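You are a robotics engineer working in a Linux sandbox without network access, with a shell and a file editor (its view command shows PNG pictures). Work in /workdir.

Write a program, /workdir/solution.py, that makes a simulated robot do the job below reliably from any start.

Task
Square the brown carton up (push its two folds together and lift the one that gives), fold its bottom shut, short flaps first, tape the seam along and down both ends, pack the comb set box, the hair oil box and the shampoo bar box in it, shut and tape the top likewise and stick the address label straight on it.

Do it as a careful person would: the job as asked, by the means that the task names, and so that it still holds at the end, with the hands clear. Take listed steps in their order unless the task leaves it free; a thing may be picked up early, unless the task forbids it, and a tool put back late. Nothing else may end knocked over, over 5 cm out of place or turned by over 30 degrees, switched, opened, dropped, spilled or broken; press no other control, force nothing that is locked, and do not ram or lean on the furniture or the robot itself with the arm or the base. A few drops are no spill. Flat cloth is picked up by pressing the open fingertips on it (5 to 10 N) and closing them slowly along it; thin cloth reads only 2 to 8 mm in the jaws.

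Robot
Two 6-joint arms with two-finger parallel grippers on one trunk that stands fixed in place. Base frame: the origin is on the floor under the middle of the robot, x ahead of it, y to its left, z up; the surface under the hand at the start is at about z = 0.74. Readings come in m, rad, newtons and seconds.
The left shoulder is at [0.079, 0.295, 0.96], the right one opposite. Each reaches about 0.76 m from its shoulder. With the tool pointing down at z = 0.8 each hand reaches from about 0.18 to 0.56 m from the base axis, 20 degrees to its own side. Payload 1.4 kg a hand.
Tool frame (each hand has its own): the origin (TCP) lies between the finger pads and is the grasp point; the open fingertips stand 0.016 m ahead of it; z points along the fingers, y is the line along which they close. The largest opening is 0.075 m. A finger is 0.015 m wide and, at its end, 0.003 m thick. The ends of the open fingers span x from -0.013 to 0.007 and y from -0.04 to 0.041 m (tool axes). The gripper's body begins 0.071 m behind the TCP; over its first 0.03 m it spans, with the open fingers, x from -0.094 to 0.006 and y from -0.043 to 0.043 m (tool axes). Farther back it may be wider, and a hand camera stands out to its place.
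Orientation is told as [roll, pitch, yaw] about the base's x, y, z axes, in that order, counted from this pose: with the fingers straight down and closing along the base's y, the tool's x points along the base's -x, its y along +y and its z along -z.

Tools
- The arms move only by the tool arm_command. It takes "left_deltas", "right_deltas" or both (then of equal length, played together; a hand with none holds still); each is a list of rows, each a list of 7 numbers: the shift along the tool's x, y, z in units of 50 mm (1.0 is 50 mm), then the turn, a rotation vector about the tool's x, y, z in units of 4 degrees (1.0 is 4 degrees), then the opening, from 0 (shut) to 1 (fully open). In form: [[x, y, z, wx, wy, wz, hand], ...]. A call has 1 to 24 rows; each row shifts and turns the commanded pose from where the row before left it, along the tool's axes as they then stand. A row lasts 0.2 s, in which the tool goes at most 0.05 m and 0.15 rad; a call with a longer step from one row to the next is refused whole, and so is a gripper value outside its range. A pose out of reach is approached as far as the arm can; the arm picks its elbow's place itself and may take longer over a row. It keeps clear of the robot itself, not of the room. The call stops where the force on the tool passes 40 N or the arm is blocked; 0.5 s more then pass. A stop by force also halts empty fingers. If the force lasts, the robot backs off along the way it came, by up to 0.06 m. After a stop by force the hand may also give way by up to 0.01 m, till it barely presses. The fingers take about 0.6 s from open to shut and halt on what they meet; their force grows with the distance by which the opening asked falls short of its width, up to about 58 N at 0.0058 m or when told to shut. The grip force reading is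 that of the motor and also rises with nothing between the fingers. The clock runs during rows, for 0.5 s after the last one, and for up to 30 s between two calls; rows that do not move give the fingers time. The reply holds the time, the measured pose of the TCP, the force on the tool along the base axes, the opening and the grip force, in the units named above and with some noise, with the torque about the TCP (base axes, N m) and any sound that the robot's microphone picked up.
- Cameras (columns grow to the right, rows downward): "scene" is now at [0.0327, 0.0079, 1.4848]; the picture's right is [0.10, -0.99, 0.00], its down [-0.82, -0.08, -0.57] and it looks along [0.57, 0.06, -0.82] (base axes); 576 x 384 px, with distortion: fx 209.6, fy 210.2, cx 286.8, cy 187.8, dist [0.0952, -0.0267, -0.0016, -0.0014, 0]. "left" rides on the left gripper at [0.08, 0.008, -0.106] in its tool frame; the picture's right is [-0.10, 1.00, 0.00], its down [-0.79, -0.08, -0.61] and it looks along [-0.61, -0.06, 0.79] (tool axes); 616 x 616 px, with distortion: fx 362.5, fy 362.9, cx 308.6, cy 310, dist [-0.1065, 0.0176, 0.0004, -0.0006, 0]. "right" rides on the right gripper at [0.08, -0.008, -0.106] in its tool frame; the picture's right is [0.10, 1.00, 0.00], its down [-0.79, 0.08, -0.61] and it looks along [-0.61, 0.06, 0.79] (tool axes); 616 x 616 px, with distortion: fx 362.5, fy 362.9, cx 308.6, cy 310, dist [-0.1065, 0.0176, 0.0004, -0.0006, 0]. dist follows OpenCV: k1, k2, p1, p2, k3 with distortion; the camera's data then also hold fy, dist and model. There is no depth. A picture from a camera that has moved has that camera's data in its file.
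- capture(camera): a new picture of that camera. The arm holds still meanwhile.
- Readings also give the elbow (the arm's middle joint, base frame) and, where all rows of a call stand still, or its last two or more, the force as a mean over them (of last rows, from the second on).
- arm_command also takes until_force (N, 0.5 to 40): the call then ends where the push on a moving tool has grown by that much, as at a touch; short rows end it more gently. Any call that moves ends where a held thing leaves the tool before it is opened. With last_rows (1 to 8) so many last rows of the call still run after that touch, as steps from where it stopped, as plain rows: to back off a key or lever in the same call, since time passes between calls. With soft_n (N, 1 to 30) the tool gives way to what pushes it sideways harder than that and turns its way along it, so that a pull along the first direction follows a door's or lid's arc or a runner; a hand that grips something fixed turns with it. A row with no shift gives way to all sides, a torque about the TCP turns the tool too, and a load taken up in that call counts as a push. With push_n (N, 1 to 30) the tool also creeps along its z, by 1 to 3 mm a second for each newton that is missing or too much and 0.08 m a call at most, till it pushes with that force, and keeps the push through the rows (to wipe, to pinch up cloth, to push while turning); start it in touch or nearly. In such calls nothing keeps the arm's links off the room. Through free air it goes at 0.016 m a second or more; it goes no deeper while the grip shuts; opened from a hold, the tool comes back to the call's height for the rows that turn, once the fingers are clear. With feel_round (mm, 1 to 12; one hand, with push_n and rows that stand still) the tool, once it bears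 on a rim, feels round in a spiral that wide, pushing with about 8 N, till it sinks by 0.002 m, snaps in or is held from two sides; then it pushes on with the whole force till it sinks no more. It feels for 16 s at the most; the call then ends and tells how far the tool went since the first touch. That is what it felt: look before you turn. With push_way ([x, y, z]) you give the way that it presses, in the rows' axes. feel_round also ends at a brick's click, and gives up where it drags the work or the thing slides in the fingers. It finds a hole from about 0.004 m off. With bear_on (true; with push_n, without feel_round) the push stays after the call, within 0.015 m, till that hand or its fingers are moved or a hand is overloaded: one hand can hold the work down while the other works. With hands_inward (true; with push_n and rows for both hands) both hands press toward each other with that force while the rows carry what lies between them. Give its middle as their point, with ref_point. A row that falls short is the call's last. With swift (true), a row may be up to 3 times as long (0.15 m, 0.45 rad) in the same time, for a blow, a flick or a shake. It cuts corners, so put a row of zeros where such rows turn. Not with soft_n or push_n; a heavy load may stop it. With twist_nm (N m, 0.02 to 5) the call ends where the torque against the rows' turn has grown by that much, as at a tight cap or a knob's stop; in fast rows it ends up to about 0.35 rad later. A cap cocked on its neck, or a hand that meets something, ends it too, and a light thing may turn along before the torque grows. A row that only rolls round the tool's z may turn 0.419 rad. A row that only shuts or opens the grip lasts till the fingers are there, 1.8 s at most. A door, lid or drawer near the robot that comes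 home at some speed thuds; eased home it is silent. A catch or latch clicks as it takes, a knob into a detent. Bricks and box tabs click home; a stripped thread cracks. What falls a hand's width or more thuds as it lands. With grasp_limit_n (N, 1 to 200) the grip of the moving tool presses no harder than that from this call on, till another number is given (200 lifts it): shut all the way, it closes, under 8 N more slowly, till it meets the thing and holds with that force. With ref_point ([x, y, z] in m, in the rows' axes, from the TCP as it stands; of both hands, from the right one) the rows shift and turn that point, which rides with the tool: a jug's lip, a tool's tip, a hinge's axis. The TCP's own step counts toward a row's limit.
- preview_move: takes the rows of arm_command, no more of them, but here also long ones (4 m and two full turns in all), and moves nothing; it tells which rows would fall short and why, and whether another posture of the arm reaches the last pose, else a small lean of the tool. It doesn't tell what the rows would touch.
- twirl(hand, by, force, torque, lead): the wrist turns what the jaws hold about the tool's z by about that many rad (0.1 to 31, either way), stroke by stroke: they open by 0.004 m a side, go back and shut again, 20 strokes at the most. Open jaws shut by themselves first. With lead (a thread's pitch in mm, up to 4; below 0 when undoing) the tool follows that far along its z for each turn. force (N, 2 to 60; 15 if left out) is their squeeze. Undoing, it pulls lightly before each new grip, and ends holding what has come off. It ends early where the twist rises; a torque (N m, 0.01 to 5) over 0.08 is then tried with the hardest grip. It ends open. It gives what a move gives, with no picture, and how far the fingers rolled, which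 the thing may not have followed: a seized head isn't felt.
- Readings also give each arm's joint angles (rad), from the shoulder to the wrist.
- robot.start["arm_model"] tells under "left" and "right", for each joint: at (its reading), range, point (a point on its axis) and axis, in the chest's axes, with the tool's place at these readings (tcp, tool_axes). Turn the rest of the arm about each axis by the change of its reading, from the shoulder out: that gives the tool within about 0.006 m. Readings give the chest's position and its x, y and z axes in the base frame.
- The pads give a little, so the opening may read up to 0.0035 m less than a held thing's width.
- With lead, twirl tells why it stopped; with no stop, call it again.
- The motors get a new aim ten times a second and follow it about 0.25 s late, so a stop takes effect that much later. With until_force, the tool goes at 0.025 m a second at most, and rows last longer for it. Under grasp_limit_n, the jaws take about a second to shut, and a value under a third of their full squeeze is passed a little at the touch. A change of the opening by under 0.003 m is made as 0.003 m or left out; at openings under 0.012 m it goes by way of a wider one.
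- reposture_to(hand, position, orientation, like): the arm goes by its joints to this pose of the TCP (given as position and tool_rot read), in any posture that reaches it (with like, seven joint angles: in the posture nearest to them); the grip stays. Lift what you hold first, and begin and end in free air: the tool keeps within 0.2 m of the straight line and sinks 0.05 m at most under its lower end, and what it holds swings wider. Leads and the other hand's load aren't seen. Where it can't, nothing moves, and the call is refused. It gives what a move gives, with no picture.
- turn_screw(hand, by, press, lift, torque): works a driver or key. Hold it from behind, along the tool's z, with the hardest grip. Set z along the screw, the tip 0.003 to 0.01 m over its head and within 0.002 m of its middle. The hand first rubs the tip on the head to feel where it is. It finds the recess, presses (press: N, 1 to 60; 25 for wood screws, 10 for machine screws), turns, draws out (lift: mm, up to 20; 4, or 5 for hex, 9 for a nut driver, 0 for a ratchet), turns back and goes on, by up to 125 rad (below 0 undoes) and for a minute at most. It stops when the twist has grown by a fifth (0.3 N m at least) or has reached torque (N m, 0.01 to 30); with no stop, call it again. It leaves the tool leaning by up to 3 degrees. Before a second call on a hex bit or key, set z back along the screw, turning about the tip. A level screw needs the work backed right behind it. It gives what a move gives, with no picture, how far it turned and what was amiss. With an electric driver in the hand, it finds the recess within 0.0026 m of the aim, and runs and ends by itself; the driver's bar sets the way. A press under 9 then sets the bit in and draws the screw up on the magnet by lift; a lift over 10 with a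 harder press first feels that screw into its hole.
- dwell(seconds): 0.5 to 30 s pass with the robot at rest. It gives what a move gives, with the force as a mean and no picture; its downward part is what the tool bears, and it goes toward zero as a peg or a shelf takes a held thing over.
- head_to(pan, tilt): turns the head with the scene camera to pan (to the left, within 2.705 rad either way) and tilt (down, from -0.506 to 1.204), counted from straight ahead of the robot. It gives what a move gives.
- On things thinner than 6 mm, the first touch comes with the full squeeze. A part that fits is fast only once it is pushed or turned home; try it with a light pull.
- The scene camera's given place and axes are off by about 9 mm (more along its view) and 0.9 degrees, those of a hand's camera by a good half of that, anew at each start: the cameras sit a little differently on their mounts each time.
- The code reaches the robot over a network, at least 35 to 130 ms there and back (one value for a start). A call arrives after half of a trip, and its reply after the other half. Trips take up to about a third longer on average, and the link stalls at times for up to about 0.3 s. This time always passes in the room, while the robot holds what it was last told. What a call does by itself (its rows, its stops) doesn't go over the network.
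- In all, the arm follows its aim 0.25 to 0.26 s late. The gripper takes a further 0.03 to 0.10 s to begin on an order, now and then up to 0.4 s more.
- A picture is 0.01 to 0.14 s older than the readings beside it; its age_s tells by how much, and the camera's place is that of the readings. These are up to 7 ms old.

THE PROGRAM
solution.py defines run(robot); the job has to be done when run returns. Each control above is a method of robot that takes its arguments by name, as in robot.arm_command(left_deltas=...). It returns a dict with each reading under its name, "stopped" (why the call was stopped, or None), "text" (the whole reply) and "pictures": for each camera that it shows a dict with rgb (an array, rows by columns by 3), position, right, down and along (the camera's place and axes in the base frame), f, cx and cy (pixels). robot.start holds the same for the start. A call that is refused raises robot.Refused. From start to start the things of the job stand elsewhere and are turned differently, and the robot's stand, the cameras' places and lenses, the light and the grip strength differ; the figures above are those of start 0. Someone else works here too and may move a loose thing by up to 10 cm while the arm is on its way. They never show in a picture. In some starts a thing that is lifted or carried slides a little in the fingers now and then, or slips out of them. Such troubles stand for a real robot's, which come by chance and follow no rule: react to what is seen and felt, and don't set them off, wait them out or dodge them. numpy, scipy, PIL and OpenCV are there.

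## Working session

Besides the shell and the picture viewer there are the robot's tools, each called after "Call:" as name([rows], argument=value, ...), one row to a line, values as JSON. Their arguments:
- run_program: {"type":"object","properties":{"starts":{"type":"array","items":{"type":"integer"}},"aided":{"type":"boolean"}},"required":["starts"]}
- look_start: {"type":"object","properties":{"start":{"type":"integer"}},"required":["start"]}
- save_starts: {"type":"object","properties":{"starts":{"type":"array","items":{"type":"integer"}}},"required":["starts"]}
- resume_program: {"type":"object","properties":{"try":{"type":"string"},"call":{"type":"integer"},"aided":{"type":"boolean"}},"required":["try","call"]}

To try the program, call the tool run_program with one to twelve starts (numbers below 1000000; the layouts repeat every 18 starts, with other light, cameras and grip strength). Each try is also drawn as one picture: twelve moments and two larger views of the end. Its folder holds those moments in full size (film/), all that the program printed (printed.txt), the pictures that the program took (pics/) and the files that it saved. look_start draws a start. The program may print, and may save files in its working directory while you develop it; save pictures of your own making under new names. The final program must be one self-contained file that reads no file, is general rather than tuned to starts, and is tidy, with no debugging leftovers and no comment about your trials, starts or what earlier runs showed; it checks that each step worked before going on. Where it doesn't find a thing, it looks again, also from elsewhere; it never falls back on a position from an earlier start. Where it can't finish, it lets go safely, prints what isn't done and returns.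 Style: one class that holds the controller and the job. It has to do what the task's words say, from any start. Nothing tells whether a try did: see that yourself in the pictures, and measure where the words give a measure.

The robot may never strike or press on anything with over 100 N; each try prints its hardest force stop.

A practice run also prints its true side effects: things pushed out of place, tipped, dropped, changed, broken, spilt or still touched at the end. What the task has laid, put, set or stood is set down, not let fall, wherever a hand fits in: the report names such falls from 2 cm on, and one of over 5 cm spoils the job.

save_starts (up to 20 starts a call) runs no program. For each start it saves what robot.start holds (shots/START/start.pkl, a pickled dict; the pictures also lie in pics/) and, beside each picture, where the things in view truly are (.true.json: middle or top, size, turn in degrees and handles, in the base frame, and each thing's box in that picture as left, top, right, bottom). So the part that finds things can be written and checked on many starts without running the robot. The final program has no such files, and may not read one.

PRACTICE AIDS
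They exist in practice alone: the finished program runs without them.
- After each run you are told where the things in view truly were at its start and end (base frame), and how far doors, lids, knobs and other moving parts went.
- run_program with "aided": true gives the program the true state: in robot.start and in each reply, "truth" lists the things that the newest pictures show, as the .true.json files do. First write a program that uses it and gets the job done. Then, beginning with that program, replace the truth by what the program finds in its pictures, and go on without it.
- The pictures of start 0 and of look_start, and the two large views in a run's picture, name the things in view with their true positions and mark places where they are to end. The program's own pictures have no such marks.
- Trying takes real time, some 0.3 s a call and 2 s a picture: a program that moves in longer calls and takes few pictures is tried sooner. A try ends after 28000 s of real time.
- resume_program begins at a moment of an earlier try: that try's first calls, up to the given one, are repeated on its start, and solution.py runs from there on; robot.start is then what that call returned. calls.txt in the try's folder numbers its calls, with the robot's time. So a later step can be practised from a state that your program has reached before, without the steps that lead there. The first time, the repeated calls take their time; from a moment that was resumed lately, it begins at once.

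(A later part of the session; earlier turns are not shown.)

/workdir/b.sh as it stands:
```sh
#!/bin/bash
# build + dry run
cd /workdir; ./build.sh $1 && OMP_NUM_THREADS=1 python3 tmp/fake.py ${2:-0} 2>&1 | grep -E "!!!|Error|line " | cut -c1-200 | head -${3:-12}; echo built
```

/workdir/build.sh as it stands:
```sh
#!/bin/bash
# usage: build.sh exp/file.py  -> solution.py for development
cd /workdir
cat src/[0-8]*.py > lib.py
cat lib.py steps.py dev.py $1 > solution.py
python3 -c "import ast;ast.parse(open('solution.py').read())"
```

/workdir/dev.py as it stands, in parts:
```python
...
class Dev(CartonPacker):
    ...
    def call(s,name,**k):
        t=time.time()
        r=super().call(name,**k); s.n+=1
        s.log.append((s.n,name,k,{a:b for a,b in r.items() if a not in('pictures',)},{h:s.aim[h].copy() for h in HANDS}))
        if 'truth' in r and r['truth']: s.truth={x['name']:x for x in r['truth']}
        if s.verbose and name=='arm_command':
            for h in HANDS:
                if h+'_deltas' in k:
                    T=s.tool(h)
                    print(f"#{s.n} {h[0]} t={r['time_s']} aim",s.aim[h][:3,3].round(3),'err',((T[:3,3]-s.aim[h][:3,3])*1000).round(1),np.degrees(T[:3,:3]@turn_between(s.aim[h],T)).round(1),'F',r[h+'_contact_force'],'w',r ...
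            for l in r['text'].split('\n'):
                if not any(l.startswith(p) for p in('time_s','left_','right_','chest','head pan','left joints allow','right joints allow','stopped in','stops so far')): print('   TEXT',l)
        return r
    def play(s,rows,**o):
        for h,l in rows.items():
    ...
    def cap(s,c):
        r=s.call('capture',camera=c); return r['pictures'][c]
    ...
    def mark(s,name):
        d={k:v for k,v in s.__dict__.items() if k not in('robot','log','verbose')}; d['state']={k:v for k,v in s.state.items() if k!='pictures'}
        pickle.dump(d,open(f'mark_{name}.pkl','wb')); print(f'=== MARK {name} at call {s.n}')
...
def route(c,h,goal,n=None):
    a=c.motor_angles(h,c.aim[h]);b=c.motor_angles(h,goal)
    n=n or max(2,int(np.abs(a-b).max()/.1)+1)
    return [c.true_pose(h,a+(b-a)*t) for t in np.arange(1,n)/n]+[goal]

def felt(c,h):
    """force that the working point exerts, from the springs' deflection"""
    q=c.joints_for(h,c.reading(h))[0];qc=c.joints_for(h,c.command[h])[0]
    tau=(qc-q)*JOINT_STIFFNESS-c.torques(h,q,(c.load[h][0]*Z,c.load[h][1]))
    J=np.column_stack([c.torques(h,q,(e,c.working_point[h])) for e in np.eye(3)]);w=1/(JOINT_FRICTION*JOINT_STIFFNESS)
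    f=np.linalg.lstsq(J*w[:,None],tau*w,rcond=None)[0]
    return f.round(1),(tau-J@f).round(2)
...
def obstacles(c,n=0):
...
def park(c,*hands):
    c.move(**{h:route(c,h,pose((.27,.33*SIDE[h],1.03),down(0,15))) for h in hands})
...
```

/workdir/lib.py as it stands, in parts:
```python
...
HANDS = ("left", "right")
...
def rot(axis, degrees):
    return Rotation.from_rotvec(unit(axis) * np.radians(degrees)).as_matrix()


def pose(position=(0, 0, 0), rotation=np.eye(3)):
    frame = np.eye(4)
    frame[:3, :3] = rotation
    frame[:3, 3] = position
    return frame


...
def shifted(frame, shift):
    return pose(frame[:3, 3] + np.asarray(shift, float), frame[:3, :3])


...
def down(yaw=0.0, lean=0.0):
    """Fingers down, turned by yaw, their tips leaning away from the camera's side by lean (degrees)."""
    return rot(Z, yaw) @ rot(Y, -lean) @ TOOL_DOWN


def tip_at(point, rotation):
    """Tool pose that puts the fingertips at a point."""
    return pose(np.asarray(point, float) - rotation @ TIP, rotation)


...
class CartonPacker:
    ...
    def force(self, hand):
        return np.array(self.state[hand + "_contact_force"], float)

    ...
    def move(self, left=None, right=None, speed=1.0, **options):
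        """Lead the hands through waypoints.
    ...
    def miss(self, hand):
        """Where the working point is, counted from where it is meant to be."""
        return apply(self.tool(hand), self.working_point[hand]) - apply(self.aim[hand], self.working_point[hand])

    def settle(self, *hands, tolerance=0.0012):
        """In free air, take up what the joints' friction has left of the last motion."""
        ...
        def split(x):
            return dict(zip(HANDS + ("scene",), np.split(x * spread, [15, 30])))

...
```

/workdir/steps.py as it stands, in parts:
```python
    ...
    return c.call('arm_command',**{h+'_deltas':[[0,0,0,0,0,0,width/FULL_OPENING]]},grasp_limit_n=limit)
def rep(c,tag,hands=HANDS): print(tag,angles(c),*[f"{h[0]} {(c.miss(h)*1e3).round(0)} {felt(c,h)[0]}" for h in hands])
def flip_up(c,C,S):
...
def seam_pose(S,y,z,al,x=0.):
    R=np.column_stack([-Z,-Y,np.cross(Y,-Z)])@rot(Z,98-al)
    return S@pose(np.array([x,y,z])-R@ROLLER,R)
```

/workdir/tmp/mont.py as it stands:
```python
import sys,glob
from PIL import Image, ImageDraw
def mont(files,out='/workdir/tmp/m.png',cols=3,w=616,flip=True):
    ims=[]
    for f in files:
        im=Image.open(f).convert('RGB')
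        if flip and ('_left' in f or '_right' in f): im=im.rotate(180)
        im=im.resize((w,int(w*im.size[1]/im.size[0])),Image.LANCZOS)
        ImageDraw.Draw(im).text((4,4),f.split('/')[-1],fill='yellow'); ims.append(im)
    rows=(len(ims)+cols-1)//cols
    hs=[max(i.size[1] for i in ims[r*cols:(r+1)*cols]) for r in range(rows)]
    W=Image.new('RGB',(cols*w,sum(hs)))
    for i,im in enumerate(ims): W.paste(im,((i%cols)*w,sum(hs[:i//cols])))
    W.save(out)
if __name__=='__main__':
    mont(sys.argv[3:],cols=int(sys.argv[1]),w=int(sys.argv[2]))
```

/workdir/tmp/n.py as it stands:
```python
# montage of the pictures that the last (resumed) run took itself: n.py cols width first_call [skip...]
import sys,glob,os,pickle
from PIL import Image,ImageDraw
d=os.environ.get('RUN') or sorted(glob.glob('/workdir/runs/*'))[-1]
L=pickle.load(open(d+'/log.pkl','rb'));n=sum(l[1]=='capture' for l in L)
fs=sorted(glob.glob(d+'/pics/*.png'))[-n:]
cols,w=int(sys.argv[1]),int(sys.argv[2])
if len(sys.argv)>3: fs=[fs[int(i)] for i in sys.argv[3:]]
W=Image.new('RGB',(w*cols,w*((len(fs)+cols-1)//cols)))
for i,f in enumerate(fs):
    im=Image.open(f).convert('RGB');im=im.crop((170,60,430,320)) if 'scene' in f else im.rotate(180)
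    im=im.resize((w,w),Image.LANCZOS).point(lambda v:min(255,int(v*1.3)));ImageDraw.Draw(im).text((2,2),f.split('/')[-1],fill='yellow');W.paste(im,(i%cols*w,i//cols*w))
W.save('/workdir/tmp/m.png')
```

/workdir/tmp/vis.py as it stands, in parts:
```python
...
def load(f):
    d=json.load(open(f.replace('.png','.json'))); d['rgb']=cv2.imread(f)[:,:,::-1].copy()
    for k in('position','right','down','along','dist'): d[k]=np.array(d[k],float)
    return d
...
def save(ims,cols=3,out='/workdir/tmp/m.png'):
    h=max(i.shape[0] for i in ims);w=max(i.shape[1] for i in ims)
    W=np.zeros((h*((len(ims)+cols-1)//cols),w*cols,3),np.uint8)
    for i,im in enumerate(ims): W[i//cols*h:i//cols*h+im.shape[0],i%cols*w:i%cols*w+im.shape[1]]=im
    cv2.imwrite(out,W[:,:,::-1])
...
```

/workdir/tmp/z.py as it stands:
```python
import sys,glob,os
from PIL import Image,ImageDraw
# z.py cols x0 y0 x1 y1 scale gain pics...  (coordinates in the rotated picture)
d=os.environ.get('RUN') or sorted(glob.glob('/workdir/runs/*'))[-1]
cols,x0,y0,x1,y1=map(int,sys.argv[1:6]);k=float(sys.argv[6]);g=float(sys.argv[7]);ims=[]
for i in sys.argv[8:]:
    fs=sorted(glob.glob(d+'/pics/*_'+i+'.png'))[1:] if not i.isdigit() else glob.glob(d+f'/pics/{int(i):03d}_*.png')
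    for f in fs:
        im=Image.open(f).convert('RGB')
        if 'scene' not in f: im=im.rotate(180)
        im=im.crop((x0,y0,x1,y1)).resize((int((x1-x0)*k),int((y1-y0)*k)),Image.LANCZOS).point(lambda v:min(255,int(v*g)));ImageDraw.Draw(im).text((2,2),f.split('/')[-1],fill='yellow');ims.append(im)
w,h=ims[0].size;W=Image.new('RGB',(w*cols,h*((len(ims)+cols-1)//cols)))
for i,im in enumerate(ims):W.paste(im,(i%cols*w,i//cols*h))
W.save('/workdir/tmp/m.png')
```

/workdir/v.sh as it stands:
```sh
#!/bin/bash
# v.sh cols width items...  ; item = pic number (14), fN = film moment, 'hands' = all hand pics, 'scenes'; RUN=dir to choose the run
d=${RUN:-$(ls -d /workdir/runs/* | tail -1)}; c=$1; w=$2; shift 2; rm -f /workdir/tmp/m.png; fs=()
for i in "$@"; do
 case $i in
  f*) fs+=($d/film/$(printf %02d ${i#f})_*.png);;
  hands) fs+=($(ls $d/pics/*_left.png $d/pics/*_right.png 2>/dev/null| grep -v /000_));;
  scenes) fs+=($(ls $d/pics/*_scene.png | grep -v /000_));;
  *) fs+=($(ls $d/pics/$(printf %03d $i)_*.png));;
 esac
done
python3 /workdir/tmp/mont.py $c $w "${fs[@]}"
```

```bash
cd /workdir; python3 tmp/n.py 2 560 -2 -1; cp tmp/m.png tmp/m1.png;  ./v.sh 3 400 f9 f10 f11
```

```text
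(no output)
```

View /workdir/tmp/m1.png

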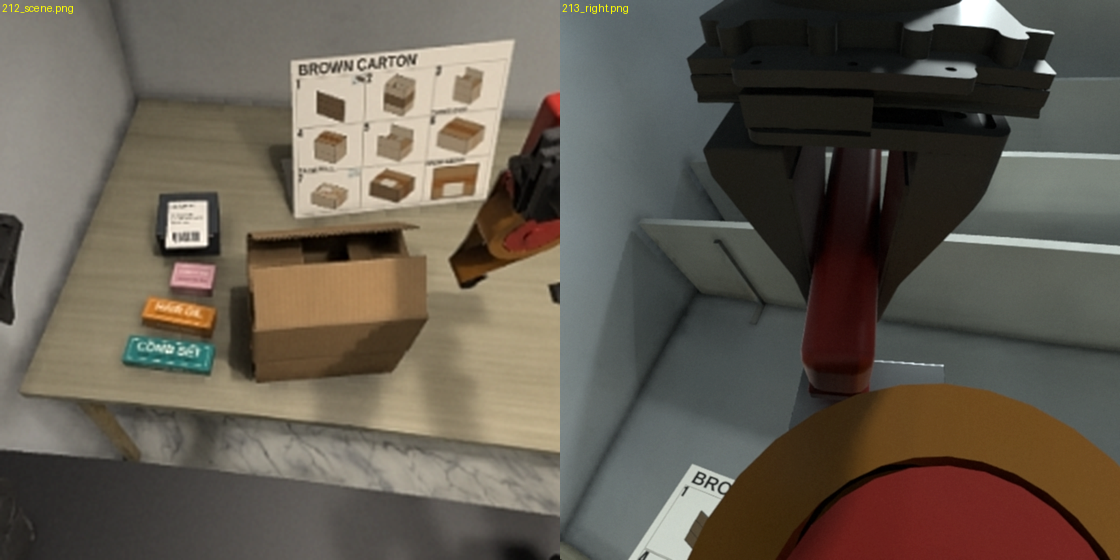

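```bash
cd /workdir
cat > exp/t1.py <<'E'
RESUME='045_start0 ready'
def experiment(c):
    c.verbose=False;obstacles(c)
    for k in('roll','head','handle'): del c.obstacles[k]
    S=pose((.436,-.0585,.74),rot(Z,11));H=.1865;g=c.g;A=S[:3,:3]
    def hold(z,y=.08): return S@tip_at((0,y,H+z),rot(Y,-8)@rot(X,-50)@down(-90,0))
    c.move(left=[(f,.075) for f in route(c,'left',hold(.08))]);c.move(left=hold(.06));c.settle('left')
    c.move(left=[(hold(.04),-3*Z),(hold(.02),-8*Z),(hold(.006),-14*Z,.06)],speed=.5);rep(c,'held',['left'])
    c.mark('held')
    def gun(y,z,al,fy=0,fz=0): return seam_pose(S,y,z,al)@g,A@(0,fy,fz)
    c.move(right=gun(-.15,H-.055,86));c.settle('right');c.cap('right')
    c.move(right=gun(-.135,H-.055,86,3),speed=.3);rep(c,'wall')
    c.move(right=gun(-.135,H-.03,86,3),speed=.3);rep(c,'up')
    c.move(right=gun(-.135,H,86,3),speed=.3);rep(c,'edge')
    c.move(right=[gun(-.131,H+.01,86,2,-2),gun(-.12,H+.014,84,1,-5)],speed=.3);rep(c,'over')
    for y in(-.09,-.05,-.02):
        c.move(right=gun(y,H+.014,75,1,-6),speed=.3);rep(c,y)
    c.mark('mid')
E
./b.sh exp/t1.py
```

```text
built
```

Call:
resume_program(try="045_start0", call=178, aided=true)

```text
start 0: the program ran to its end; ended at 275 s after 25 calls; force stops 0; side effects: post carton back bottom is still touched; post carton front bottom is still touched; post gun is still touched; picture: runs/046_start0/film.png
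truly, at the start (base frame, m): brown carton middle [0.486, -0.035, 0.742], turned -89.0 degrees; comb set box middle [0.358, 0.193, 0.753], turned -91.0 degrees; brown carton inside top [0.441, -0.036, 0.828], turned -89.0 degrees; hair oil box middle [0.429, 0.188, 0.76], turned -95.0 degrees; shampoo bar box middle [0.516, 0.18, 0.756], turned -90.0 degrees; address label middle [0.606, 0.202, 0.815], turned -81.0 degrees; brown carton left bottom flap middle [0.395, -0.002, 0.749], turned to 0.0 degrees (shut 90.0, open 0.0); brown carton front bottom flap middle [0.392, -0.037, 0.742], turned to 0.0 degrees (shut 90.0, open 0.0); brown carton back bottom flap middle [0.396, -0.207, 0.752], turned to 0.0 degrees (shut 90.0, open 0.0); brown carton left wall middle [0.485, 0.0, 0.749], turned to 2.0 degrees (shut 90.0, open 0.0); brown carton back wall middle [0.489, -0.205, 0.752], turned to 178.0 degrees (shut 90.0, open 0.0); label feeder middle [0.632, 0.206, 0.777], turned -81.0 degrees; brown carton left top flap middle [0.575, 0.002, 0.749], turned to 0.0 degrees (shut 90.0, open 0.0); brown carton front top flap middle [0.58, -0.033, 0.742], turned to 0.0 degrees (shut 90.0, open 0.0); brown carton back top flap middle [0.583, -0.203, 0.752], turned to 0.0 degrees (shut 90.0, open 0.0)
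truly, at the end (base frame, m): brown carton middle [0.345, -0.06, 0.883], turned -81.0 degrees; comb set box middle [0.358, 0.193, 0.753], turned -91.0 degrees; brown carton inside top [0.43, -0.044, 0.928], turned -81.0 degrees; hair oil box middle [0.429, 0.188, 0.76], turned -95.0 degrees; shampoo bar box middle [0.516, 0.18, 0.756], turned -90.0 degrees; address label middle [0.606, 0.202, 0.815], turned -81.0 degrees; brown carton left bottom flap middle [0.417, 0.03, 0.919], turned to 97.8 degrees (shut 90.0, open 0.0); brown carton front bottom flap middle [0.387, -0.05, 0.934], turned to 90.5 degrees (shut 90.0, open 0.0); brown carton left wall middle [0.412, 0.07, 0.876], turned to 87.8 degrees (shut 90.0, open 0.0); red tape gun middle [0.424, -0.135, 1.065], turned -96.0 degrees; brown carton back bottom flap middle [0.475, -0.042, 0.943], turned to 78.4 degrees (shut 90.0, open 0.0); brown carton back wall middle [0.517, -0.039, 0.883], turned to 92.2 degrees (shut 90.0, open 0.0); brown carton right bottom flap middle [0.445, -0.125, 0.928], turned to 99.5 degrees (shut 90.0, open 0.0); brown carton left top flap middle [0.413, 0.064, 0.786], turned to 1.1 degrees (shut 90.0, open 0.0); brown carton front top flap middle [0.347, -0.066, 0.79], turned to 1.3 degrees (shut 90.0, open 0.0); brown carton back top flap middle [0.518, -0.045, 0.79], turned to 0.4 degrees (shut 90.0, open 0.0)
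truly, parts that move: brown carton left bottom flap turns from 90 (shut) to 0 (open) degrees: 0 at the start, 0 to 98 on the way, 97.8 at the end; brown carton front bottom flap turns from 90 (shut) to 0 (open) degrees: 0 at the start, -1.4 to 90.5 on the way, 90.5 at the end; brown carton back bottom flap turns from 90 (shut) to 0 (open) degrees: 0 at the start, -1.5 to 81.3 on the way, 78.4 at the end; brown carton left wall turns from 90 (shut) to 0 (open) degrees: 2 at the start, 2 to 91.8 on the way, 87.8 at the end; brown carton back wall turns from 90 (shut) to 0 (open) degrees: 178 at the start, 88.2 to 178 on the way, 92.2 at the end; brown carton left top flap turns from 90 (shut) to 0 (open) degrees: 0 at the start, 0 to 1.1 on the way, 1.1 at the end; brown carton front top flap turns from 90 (shut) to 0 (open) degrees: 0 at the start, -0.6 to 1.3 on the way, 1.3 at the end; brown carton back top flap turns from 90 (shut) to 0 (open) degrees: 0 at the start, 0 to 3.1 on the way, 0.4 at the end
held W=87.7 bb=81 bt=2 fb=90 lb=98 lt=1 rb=100 C=[0.353, -0.073, 0.876] -79.0/90 l [-1. -2.  3.] [  1.6  -1.6 -16.4]
=== MARK held at call 186
wall W=87.7 bb=81 bt=2 fb=90 lb=98 lt=1 rb=100 C=[0.353, -0.073, 0.876] -79.0/90 l [-1. -3.  3.] [  1.4  -1.2 -16. ] r [-2.  2. -2.] [ 0.1  2.9 -0.6]
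up W=87.7 bb=81 bt=2 fb=90 lb=98 lt=1 rb=100 C=[0.353, -0.073, 0.876] -79.0/90 l [-1. -3.  3.] [  1.4  -1.2 -16.2] r [-3.  2. -3.] [-2.9  2.7  2.5]
edge W=87.7 bb=81 bt=2 fb=90 lb=98 lt=1 rb=100 C=[0.353, -0.073, 0.877] -79.0/90 l [-1. -3.  3.] [  1.4  -1.2 -16.2] r [1. 7. 4.] [-1.8  2.5  0.8]
over W=87.7 bb=81 bt=2 fb=90 lb=98 lt=1 rb=100 C=[0.352, -0.073, 0.876] -79.0/90 l [-0. -3.  4.] [  1.3  -1.  -16.2] r [-30. -18. -37.] [ 0.4  1.7 -1.6]
-0.09 W=87.8 bb=80 bt=1 fb=90 ft=1 lb=98 lt=1 rb=100 C=[0.351, -0.073, 0.876] -79.0/90 l [-0. -3.  4.] [  1.3  -1.  -16.2] r [-30. -47. -36.] [-1.4  4.3  0.5]
-0.05 W=87.8 bb=79 bt=1 fb=90 ft=1 lb=98 lt=1 rb=100 C=[0.348, -0.066, 0.88] -80.0/90 l [ 2. -4.  5.] [  1.   -0.7 -16.1] r [-29. -76. -27.] [-1.4  6.8 -1. ]
-0.02 W=87.8 bb=78 fb=90 ft=1 lb=98 lt=1 rb=100 C=[0.345, -0.06, 0.883] -81.0/90 l [ 3. -4.  6.] [  1.2  -1.1 -16.6] r [-30. -97. -21.] [-1.2  8.1 -1.8]
=== MARK mid at call 203
```

```bash
cd /workdir; python3 tmp/z.py 4 230 110 430 270 1.6 1.4 scene >/dev/null; python3 - <<'E'
import glob
from PIL import Image
fs=sorted(glob.glob('/workdir/runs/046_start0/pics/*_scene.png'))[-8:]
W=Image.new('RGB',(1280,560))
for i,f in enumerate(fs): W.paste(Image.open(f).convert('RGB').crop((250,120,410,260)).resize((320,280),Image.LANCZOS).point(lambda v:min(255,int(v*1.4))),(i%4*320,i//4*280))
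W.save('/workdir/tmp/m.png')
E
```

```text
(no output)
```

View /workdir/tmp/m.png

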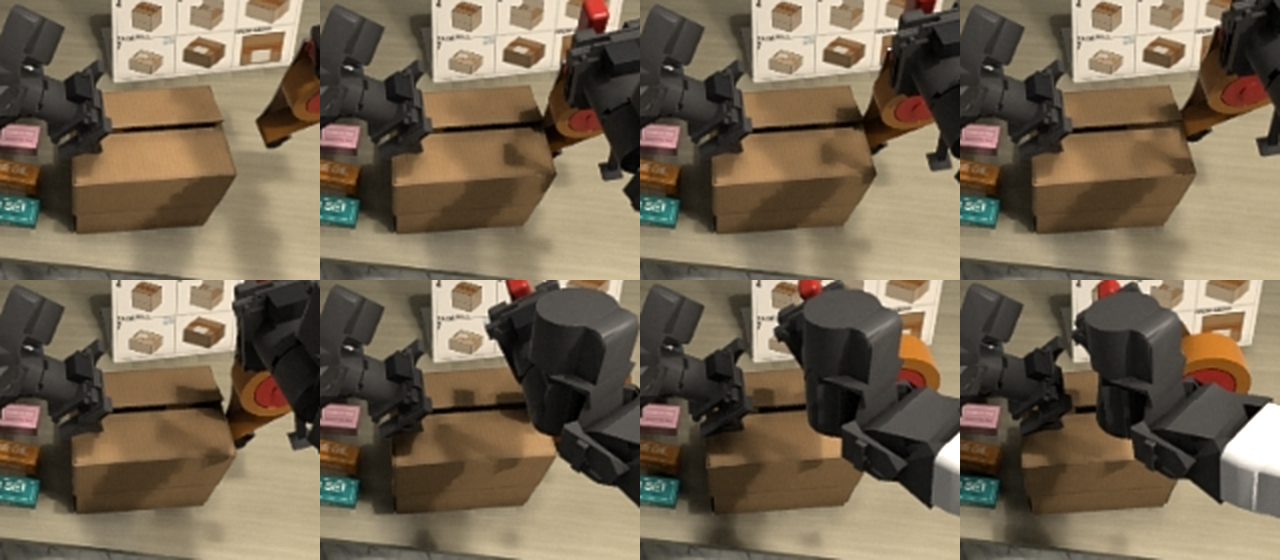

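```bash
cd /workdir; cat > exp/t1.py <<'E'
RESUME='045_start0 ready'
def experiment(c):
    c.verbose=False;obstacles(c)
    for k in('roll','head','handle'): del c.obstacles[k]
    S=pose((.436,-.0585,.74),rot(Z,11));H=.1865;g=c.g;A=S[:3,:3]
    def hold(z,y=.08): return S@tip_at((0,y,H+z),rot(X,-50)@down(-90,0))
    c.move(left=[(f,.075) for f in route(c,'left',hold(.08))]);c.move(left=hold(.06));c.settle('left')
    c.move(left=[(hold(.04),-3*Z),(hold(.02),-8*Z),(hold(.006),-14*Z,.06)],speed=.5);rep(c,'held',['left'])
    c.mark('held')
    def gun(y,z,al,fy=0,fz=0): return seam_pose(S,y,z,al)@g,A@(0,fy,fz)
    c.move(right=gun(-.15,H-.055,86));c.settle('right')
    c.move(right=gun(-.135,H-.055,86,4),speed=.3);rep(c,'wall')
    c.move(right=gun(-.135,H,86,3),speed=.3);rep(c,'edge')
    c.move(right=[gun(-.131,H+.015,86,1,0),gun(-.11,H+.02,84,0,0)],speed=.3);rep(c,'over')
    c.move(right=gun(-.11,H+.014,80,0,-5),speed=.3);rep(c,'down')
    for y in(-.07,-.02):
        c.move(right=gun(y,H+.014,75,1,-6),speed=.3);rep(c,y)
    c.cap('left');c.mark('mid')
    c.move(right=gun(-.02,H+.08,75),speed=.3);rep(c,'lift');c.cap('left')
    c.move(left=(hold(.08),0*Z),speed=.5);rep(c,'let go');c.cap('left')
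E
./b.sh exp/t1.py
```

```text
built
```

Call:
resume_program(try="045_start0", call=178, aided=true)

```text
start 0: the program ran to its end; ended at 280 s after 29 calls; force stops 0; side effects: post gun is still touched; picture: runs/047_start0/film.png
truly, at the start (base frame, m): brown carton middle [0.486, -0.035, 0.742], turned -89.0 degrees; comb set box middle [0.358, 0.193, 0.753], turned -91.0 degrees; brown carton inside top [0.441, -0.036, 0.828], turned -89.0 degrees; hair oil box middle [0.429, 0.188, 0.76], turned -95.0 degrees; shampoo bar box middle [0.516, 0.18, 0.756], turned -90.0 degrees; address label middle [0.606, 0.202, 0.815], turned -81.0 degrees; brown carton left bottom flap middle [0.395, -0.002, 0.749], turned to 0.0 degrees (shut 90.0, open 0.0); brown carton front bottom flap middle [0.392, -0.037, 0.742], turned to 0.0 degrees (shut 90.0, open 0.0); brown carton back bottom flap middle [0.396, -0.207, 0.752], turned to 0.0 degrees (shut 90.0, open 0.0); brown carton left wall middle [0.485, 0.0, 0.749], turned to 2.0 degrees (shut 90.0, open 0.0); brown carton back wall middle [0.489, -0.205, 0.752], turned to 178.0 degrees (shut 90.0, open 0.0); label feeder middle [0.632, 0.206, 0.777], turned -81.0 degrees; brown carton left top flap middle [0.575, 0.002, 0.749], turned to 0.0 degrees (shut 90.0, open 0.0); brown carton front top flap middle [0.58, -0.033, 0.742], turned to 0.0 degrees (shut 90.0, open 0.0); brown carton back top flap middle [0.583, -0.203, 0.752], turned to 0.0 degrees (shut 90.0, open 0.0)
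truly, at the end (base frame, m): brown carton middle [0.351, -0.074, 0.876], turned -79.0 degrees; comb set box middle [0.358, 0.193, 0.753], turned -91.0 degrees; brown carton inside top [0.436, -0.057, 0.921], turned -79.0 degrees; hair oil box middle [0.429, 0.188, 0.76], turned -95.0 degrees; shampoo bar box middle [0.516, 0.18, 0.756], turned -90.0 degrees; address label middle [0.606, 0.202, 0.815], turned -81.0 degrees; red tape gun middle [0.43, -0.07, 1.16], turned -74.0 degrees; brown carton left bottom flap middle [0.42, 0.017, 0.917], turned to 97.8 degrees (shut 90.0, open 0.0); brown carton front bottom flap middle [0.394, -0.066, 0.927], turned to 90.4 degrees (shut 90.0, open 0.0); brown carton left wall middle [0.413, 0.059, 0.876], turned to 87.8 degrees (shut 90.0, open 0.0); brown carton back bottom flap middle [0.48, -0.055, 0.927], turned to 90.1 degrees (shut 90.0, open 0.0); brown carton back wall middle [0.523, -0.047, 0.876], turned to 92.2 degrees (shut 90.0, open 0.0); brown carton right wall middle [0.461, -0.18, 0.876], turned to 87.8 degrees (shut 90.0, open 0.0); brown carton front top flap middle [0.352, -0.074, 0.783], turned to 0.6 degrees (shut 90.0, open 0.0); label feeder middle [0.632, 0.206, 0.777], turned -81.0 degrees
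truly, parts that move: brown carton left bottom flap turns from 90 (shut) to 0 (open) degrees: 0 at the start, 0 to 97.8 on the way, 97.8 at the end; brown carton front bottom flap turns from 90 (shut) to 0 (open) degrees: 0 at the start, 0 to 90.5 on the way, 90.4 at the end; brown carton back bottom flap turns from 90 (shut) to 0 (open) degrees: 0 at the start, 0 to 90.1 on the way, 90.1 at the end; brown carton left wall turns from 90 (shut) to 0 (open) degrees: 2 at the start, 2 to 87.8 on the way, 87.8 at the end; brown carton back wall turns from 90 (shut) to 0 (open) degrees: 178 at the start, 92.2 to 178 on the way, 92.2 at the end; brown carton left top flap turns from 90 (shut) to 0 (open) degrees: 0 at the start, 0 to 1.1 on the way, 1.1 at the end; brown carton front top flap turns from 90 (shut) to 0 (open) degrees: 0 at the start, 0 to 0.7 on the way, 0.6 at the end; brown carton back top flap turns from 90 (shut) to 0 (open) degrees: 0 at the start, 0 to 0 on the way, 0 at the end
held W=87.8 bb=89 fb=90 lb=98 lt=1 rb=100 C=[0.351, -0.075, 0.876] -79.0/90 l [-1. -1. -1.] [  0.5  -0.9 -15.1]
=== MARK held at call 183
wall W=87.8 bb=89 fb=90 ft=1 lb=98 lt=1 rb=100 C=[0.351, -0.074, 0.876] -79.0/90 l [-1. -2. -1.] [  0.6  -1.  -15.2] r [-1.  3. -1.] [-0.4  3.8 -0.3]
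edge W=87.8 bb=89 fb=90 ft=1 lb=98 lt=1 rb=100 C=[0.351, -0.074, 0.876] -79.0/90 l [-1. -1. -1.] [  0.5  -0.8 -15.1] r [2. 7. 5.] [-2.2  2.4  1.4]
over W=87.8 bb=90 fb=90 ft=1 lb=98 lt=1 rb=100 C=[0.351, -0.074, 0.876] -79.0/90 l [-1. -2. -1.] [  0.5  -0.8 -15.1] r [-1.  0. -3.] [-0.  -0.1 -0.3]
down W=87.8 bb=90 fb=90 ft=1 lb=98 lt=1 rb=100 C=[0.351, -0.074, 0.876] -79.0/90 l [-3. -2. -1.] [  0.7  -0.9 -15.4] r [-3. -1. -5.] [ 1.3 -0.2 -5.5]
-0.07 W=87.8 bb=90 fb=90 ft=1 lb=98 lt=1 rb=100 C=[0.351, -0.074, 0.876] -79.0/90 l [-3. -2. -1.] [  0.7  -0.9 -15.4] r [-2.  6. -4.] [-0.7  0.5 -4.3]
-0.02 W=87.8 bb=90 fb=90 ft=1 lb=98 lt=1 rb=100 C=[0.351, -0.074, 0.876] -79.0/90 l [-3. -2. -1.] [  0.7  -0.9 -15.4] r [-2.  7. -4.] [-0.2  0.6 -5.6]
=== MARK mid at call 201
lift W=87.8 bb=90 fb=90 ft=1 lb=98 lt=1 rb=100 C=[0.351, -0.074, 0.876] -79.0/90 l [-3. -2. -1.] [  0.7  -0.9 -15.4] r [-0.  4.  1.] [ 0.5 -0.2 -0.9]
let go W=87.8 bb=90 fb=90 ft=1 lb=98 lt=1 rb=100 C=[0.351, -0.074, 0.876] -79.0/90 l [ 0.  1. -1.] [-0.7  0.6  1.3] r [-0.  5.  1.] [ 0.4 -0.2 -0.8]
```

```bash
cd /workdir; python3 tmp/n.py 3 440 -6 -5 -4 -3 -2 -1; grep -c . runs/047_start0/calls.txt; python3 - <<'E'
import pickle
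L=pickle.load(open('/workdir/runs/047_start0/log.pkl','rb'))
for l in L:
    t=[x for x in l[3]['text'].split('\n') if not x.startswith(('time_s','left_','right_','chest','head pan','left j','right j'))]
    if t: print(l[0],l[1],[x[:200] for x in t])
print([ {k:v for k,v in t.items() if k!='box'} for t in L[-2][3]['truth'] if 'flap' not in t['name'] and 'box' not in t['name']])
E
```

```text
207
183 capture ['taken']
190 capture ['taken']
192 capture ['taken']
194 capture ['taken']
195 arm_command ['heard: rip']
196 capture ['taken']
197 arm_command ['heard: rip']
198 capture ['taken']
199 arm_command ['heard: rip']
200 capture ['taken']
201 capture ['taken']
203 capture ['taken']
204 capture ['taken']
206 capture ['taken']
207 capture ['taken']
[{'name': 'brown carton', 'centre': [0.351, -0.074, 0.876], 'size': [0.24, 0.101, 0.004], 'yaw': -79.0, 'tilt': 90, 'foot_top_z': [0.826, 0.927]}, {'name': 'brown carton inside', 'top': [0.436, -0.057, 0.921], 'size': [0.228, 0.158], 'yaw': -79.0}, {'name': 'address label', 'centre': [0.606, 0.202, 0.815], 'size': [0.076, 0.114, 0.0], 'yaw': -81.0, 'tilt': 0, 'foot_top_z': [0.814, 0.816]}, {'name': 'red tape gun', 'centre': [0.431, -0.07, 1.16], 'size': [0.307, 0.125, 0.058], 'yaw': -74.0, 'tilt': 92, 'foot_top_z': [0.994, 1.327], 'handles': [[0.418, -0.02, 1.24]]}, {'name': 'brown carton left wall', 'centre': [0.413, 0.059, 0.876], 'moves': 'turns', 'axis': [0.0, 0.0, 1.0], 'pivot': [0.498, 0.071, 0.876], 'now': 87.8, 'shut_open': [90.0, 0.0]}, {'name': 'brown carton back wall', 'centre': [0.523, -0.047, 0.876], 'moves': 'turns', 'axis': [0.0, 0.0, 1.0], 'pivot': [0.544, -0.165, 0.876], 'now': 92.2, 'shut_open': [90.0, 0.0]}, {'name': 'brown carton right wall', 'centre': [0.461, -0.18, 0.876], 'moves': 'turns', 'axis': [0.0, 0.0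, 1.0], 'pivot': [0.376, -0.192, 0.876], 'now': 87.8, 'shut_open': [90.0, 0.0]}]
```

View /workdir/tmp/m.png

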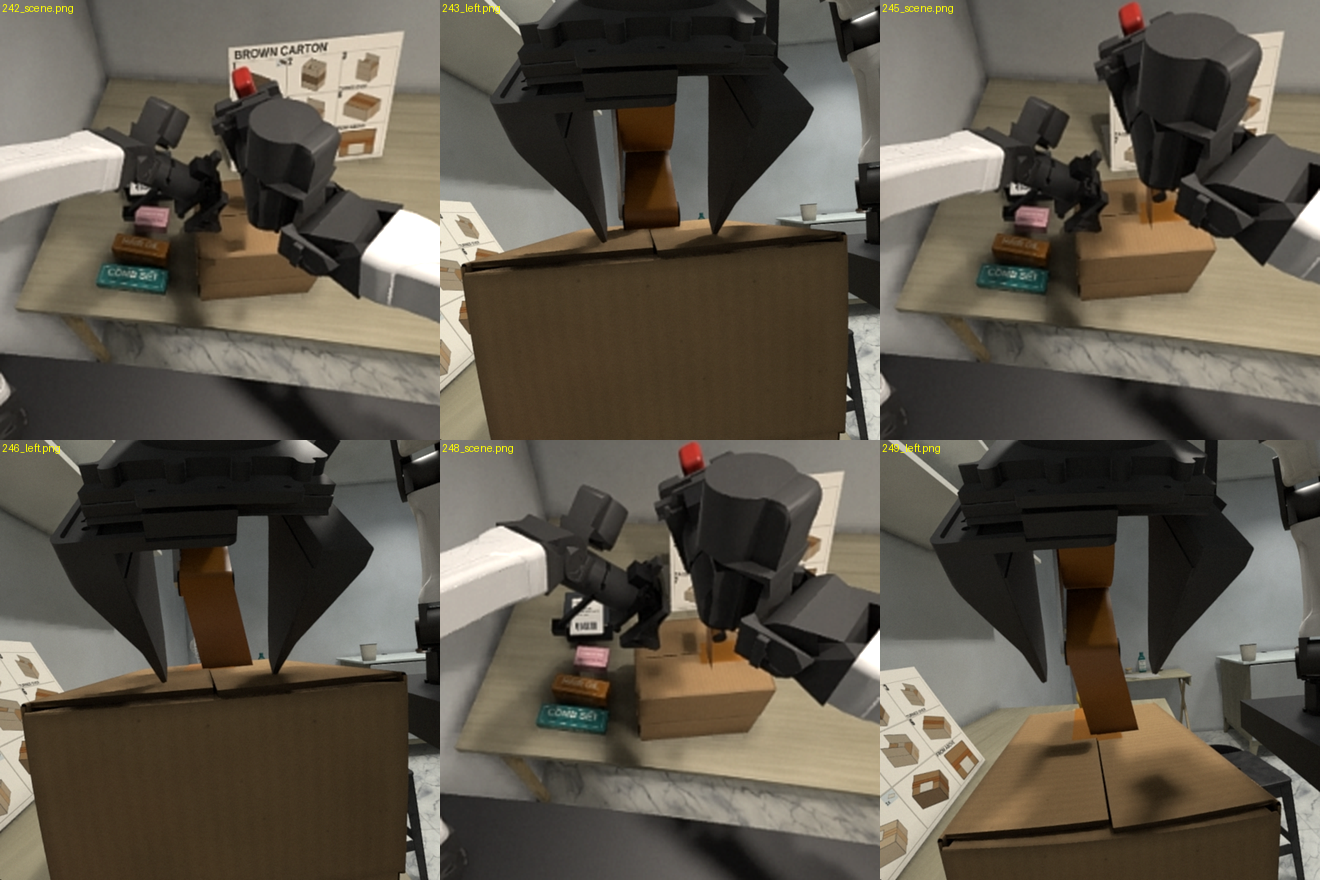

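```bash
cd /workdir
python3 - <<'E'
s=open('/workdir/dev.py').read()
s=s.replace("        if 'truth' in r and r['truth']","        for l in r['text'].split('\\n'):\n            if l.startswith('heard'): print(f'   #{s.n}',l)\n        if 'truth' in r and r['truth']")
open('/workdir/dev.py','w').write(s)
s=open('/workdir/steps.py').read()
s=s.replace("def rep(c,tag,hands=HANDS)","def brief(c,tag,hands=HANDS): print(tag,*[f\"{h[0]} {(c.miss(h)*1e3).round(0)} {felt(c,h)[0]}\" for h in hands])\ndef rep(c,tag,hands=HANDS)")
open('/workdir/steps.py','w').write(s)
E
cat > exp/t2.py <<'E'
RESUME='047_start0 held'
def experiment(c):
    c.verbose=False;obstacles(c)
    for k in('roll','head','handle'): del c.obstacles[k]
    S=pose((.436,-.0585,.74),rot(Z,11));H=.1865;g=c.g;A=S[:3,:3]
    def gun(y,z,al,fy=0,fz=0): return seam_pose(S,y,z,al)@g,A@(0,fy,fz)
    for al,f in((86,6),(100,3),(115,3),(130,3),(115,6)):
        c.move(right=gun(-.15,H-.045,al));c.settle('right')
        c.move(right=gun(-.135,H-.045,al,f),speed=.3);brief(c,(al,f))
        c.move(right=gun(-.135,H-.015,al,f),speed=.3);brief(c,'up')
        c.move(right=gun(-.16,H-.015,al),speed=.3);rep(c,'off',[])
E
./b.sh exp/t2.py
```

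```text
built
```

Call:
resume_program(try="047_start0", call=183, aided=true)

```text
start 0: the program ran to its end; ended at 299 s after 41 calls; force stops 0; side effects: post carton back bottom is still touched; post carton front bottom is still touched; post gun is still touched; picture: runs/048_start0/film.png
truly, at the start (base frame, m): brown carton middle [0.486, -0.035, 0.742], turned -89.0 degrees; comb set box middle [0.358, 0.193, 0.753], turned -91.0 degrees; brown carton inside top [0.441, -0.036, 0.828], turned -89.0 degrees; hair oil box middle [0.429, 0.188, 0.76], turned -95.0 degrees; shampoo bar box middle [0.516, 0.18, 0.756], turned -90.0 degrees; address label middle [0.606, 0.202, 0.815], turned -81.0 degrees; brown carton left bottom flap middle [0.395, -0.002, 0.749], turned to 0.0 degrees (shut 90.0, open 0.0); brown carton front bottom flap middle [0.392, -0.037, 0.742], turned to 0.0 degrees (shut 90.0, open 0.0); brown carton back bottom flap middle [0.396, -0.207, 0.752], turned to 0.0 degrees (shut 90.0, open 0.0); brown carton left wall middle [0.485, 0.0, 0.749], turned to 2.0 degrees (shut 90.0, open 0.0); brown carton back wall middle [0.489, -0.205, 0.752], turned to 178.0 degrees (shut 90.0, open 0.0); label feeder middle [0.632, 0.206, 0.777], turned -81.0 degrees; brown carton left top flap middle [0.575, 0.002, 0.749], turned to 0.0 degrees (shut 90.0, open 0.0); brown carton front top flap middle [0.58, -0.033, 0.742], turned to 0.0 degrees (shut 90.0, open 0.0); brown carton back top flap middle [0.583, -0.203, 0.752], turned to 0.0 degrees (shut 90.0, open 0.0)
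truly, at the end (base frame, m): brown carton middle [0.353, -0.065, 0.876], turned -76.0 degrees; comb set box middle [0.358, 0.193, 0.753], turned -91.0 degrees; brown carton inside top [0.438, -0.044, 0.921], turned -76.0 degrees; hair oil box middle [0.429, 0.188, 0.76], turned -95.0 degrees; shampoo bar box middle [0.516, 0.18, 0.756], turned -90.0 degrees; address label middle [0.606, 0.202, 0.815], turned -81.0 degrees; brown carton left bottom flap middle [0.418, 0.029, 0.917], turned to 97.8 degrees (shut 90.0, open 0.0); brown carton left wall middle [0.409, 0.071, 0.876], turned to 87.8 degrees (shut 90.0, open 0.0); brown carton front bottom flap middle [0.395, -0.055, 0.927], turned to 90.4 degrees (shut 90.0, open 0.0); red tape gun middle [0.478, -0.303, 1.032], turned 97.0 degrees; brown carton back bottom flap middle [0.481, -0.04, 0.927], turned to 89.9 degrees (shut 90.0, open 0.0); brown carton back wall middle [0.523, -0.03, 0.876], turned to 92.2 degrees (shut 90.0, open 0.0); brown carton right bottom flap middle [0.459, -0.124, 0.916], turned to 99.4 degrees (shut 90.0, open 0.0); brown carton left top flap middle [0.41, 0.07, 0.787], turned to 1.1 degrees (shut 90.0, open 0.0); brown carton front top flap middle [0.354, -0.065, 0.783], turned to 0.7 degrees (shut 90.0, open 0.0); brown carton right wall middle [0.468, -0.166, 0.876], turned to 87.8 degrees (shut 90.0, open 0.0)
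truly, parts that move: brown carton left bottom flap turns from 90 (shut) to 0 (open) degrees: 0 at the start, 0 to 97.8 on the way, 97.8 at the end; brown carton front bottom flap turns from 90 (shut) to 0 (open) degrees: 0 at the start, 0 to 90.4 on the way, 90.4 at the end; brown carton back bottom flap turns from 90 (shut) to 0 (open) degrees: 0 at the start, 0 to 89.9 on the way, 89.9 at the end; brown carton left wall turns from 90 (shut) to 0 (open) degrees: 2 at the start, 2 to 87.8 on the way, 87.8 at the end; brown carton back wall turns from 90 (shut) to 0 (open) degrees: 178 at the start, 92.2 to 178 on the way, 92.2 at the end; brown carton left top flap turns from 90 (shut) to 0 (open) degrees: 0 at the start, 0 to 1.1 on the way, 1.1 at the end; brown carton front top flap turns from 90 (shut) to 0 (open) degrees: 0 at the start, 0 to 0.7 on the way, 0.7 at the end; brown carton back top flap turns from 90 (shut) to 0 (open) degrees: 0 at the start, 0 to 0 on the way, 0 at the end
   #189 heard: rip
(86, 6) l [-2. -2. -1.] [  0.6  -0.7 -15.2] r [-1. 16.  2.] [-0.2  4.8 -0.9]
   #190 heard: rip
up l [-2. -2. -1.] [  0.6  -0.7 -15.3] r [-3. 16. -1.] [-3.4  4.3  2.5]
off W=87.8 bb=90 fb=90 ft=1 lb=98 lt=1 rb=99 C=[0.353, -0.066, 0.876] -76.0/90
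   #193 heard: snap
   #198 heard: rip
(100, 3) l [-3. -2. -1.] [  0.7  -0.9 -15.5] r [-4. 13.  0.] [-2.2  1.2  1.9]
up l [-3. -2. -1.] [  0.7  -0.9 -15.5] r [-3. 13.  2.] [-3.3  0.8  3.1]
off W=87.8 bb=90 fb=90 ft=1 lb=98 lt=1 rb=99 C=[0.354, -0.066, 0.876] -76.0/90
(115, 3) l [-3. -2. -1.] [  0.6  -0.8 -15.4] r [-5. 13.  4.] [-1.4  1.1  0.8]
up l [-3. -2. -1.] [  0.6  -0.8 -15.4] r [-5. 13.  2.] [-3.1  0.   2.8]
off W=87.8 bb=90 fb=90 ft=1 lb=98 lt=1 rb=99 C=[0.353, -0.066, 0.876] -76.0/90
(130, 3) l [-3. -2. -1.] [  0.7  -0.9 -15.5] r [-8. 12.  5.] [-0.5  1.6  0.2]
up l [-3. -2. -1.] [  0.7  -0.9 -15.5] r [-7. 12.  1.] [-0.8  1.5  0.1]
off W=87.8 bb=90 fb=90 ft=1 lb=98 lt=1 rb=99 C=[0.353, -0.065, 0.876] -76.0/90
(115, 6) l [-3. -2. -1.] [  0.7  -0.9 -15.5] r [-10.  15.   3.] [-0.3  4.9 -0.4]
up l [-3. -2. -1.] [  0.7  -0.8 -15.4] r [-10.  15.   1.] [-1.9  3.8  1.3]
off W=87.8 bb=90 fb=90 ft=1 lb=98 lt=1 rb=99 C=[0.353, -0.065, 0.876] -76.0/90
```

```bash
cd /workdir; cat > exp/t2.py <<'E'
RESUME='047_start0 held'
def experiment(c):
    c.verbose=False;obstacles(c)
    for k in('roll','head','handle'): del c.obstacles[k]
    S=pose((.436,-.0585,.74),rot(Z,11));H=.1865;g=c.g;A=S[:3,:3]
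    def gun(y,z,al,fy=0,fz=0): return seam_pose(S,y,z,al)@g,A@(0,fy,fz)
    al=105
    c.move(right=gun(-.15,H-.065,al));c.settle('right')
    c.move(right=gun(-.136,H-.065,al),speed=.2);brief(c,'at')
    for f in(1,2,3,4):
        c.move(right=gun(-.136,H-.065,al,f),speed=.2);brief(c,f)
    rep(c,'pressed')
    for z in(.05,.035,.02,.005):
        c.move(right=gun(-.136,H-z,al,3.5),speed=.2);brief(c,z)
    rep(c,'edge')
    c.move(right=[gun(-.131,H+.015,100,1,0),gun(-.115,H+.02,95,0,0)],speed=.3);rep(c,'over')
    c.move(right=gun(-.115,H+.014,90,0,-4),speed=.3);brief(c,'down')
    c.move(right=gun(-.02,H+.014,72,1,-5),speed=.3);rep(c,'mid')
    c.mark('mid')
    c.move(left=[(shifted(c.aim['left'],(0,0,.03)),0*Z),shifted(c.aim['left'],(0,.1,.08))]);park(c,'left')
    c.move(right=gun(.11,H+.014,45,1,-5),speed=.3);rep(c,'end',['right'])
    c.mark('end')
    c.move(right=[gun(.125,H+.012,42,0,-2),gun(.137,H+.003,40,0,0)],speed=.3);rep(c,'corner',['right'])
    c.move(right=gun(.137,H-.03,35,-1,0),speed=.3);rep(c,'down',['right'])
    c.move(right=gun(.137,H-.06,35,-1,0),speed=.3);rep(c,'down',['right'])
    c.mark('down');c.cap('left')
E
./b.sh exp/t2.py
```

```text
!!! TIGHT exp line [21] {'arms': (-0.017, 0, 20)}
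!!! TIGHT exp line [23] {'arms': (-0.041, 0, 8)}
!!! TIGHT exp line [24] {'arms': (-0.044, 0, 0)}
!!! TIGHT exp line [25] {'arms': (-0.042, 0, 1)}
built
```

```bash
cd /workdir; sed -i "s/shifted(c.aim\['left'\],(0,.1,.08))\]);park(c,'left')/shifted(c.aim['left'],(0,.1,.08))]);c.move(left=route(c,'left',pose((.36,.3,1.33),down(0,75))))/" exp/t2.py; ./b.sh exp/t2.py
```

```text
built
```

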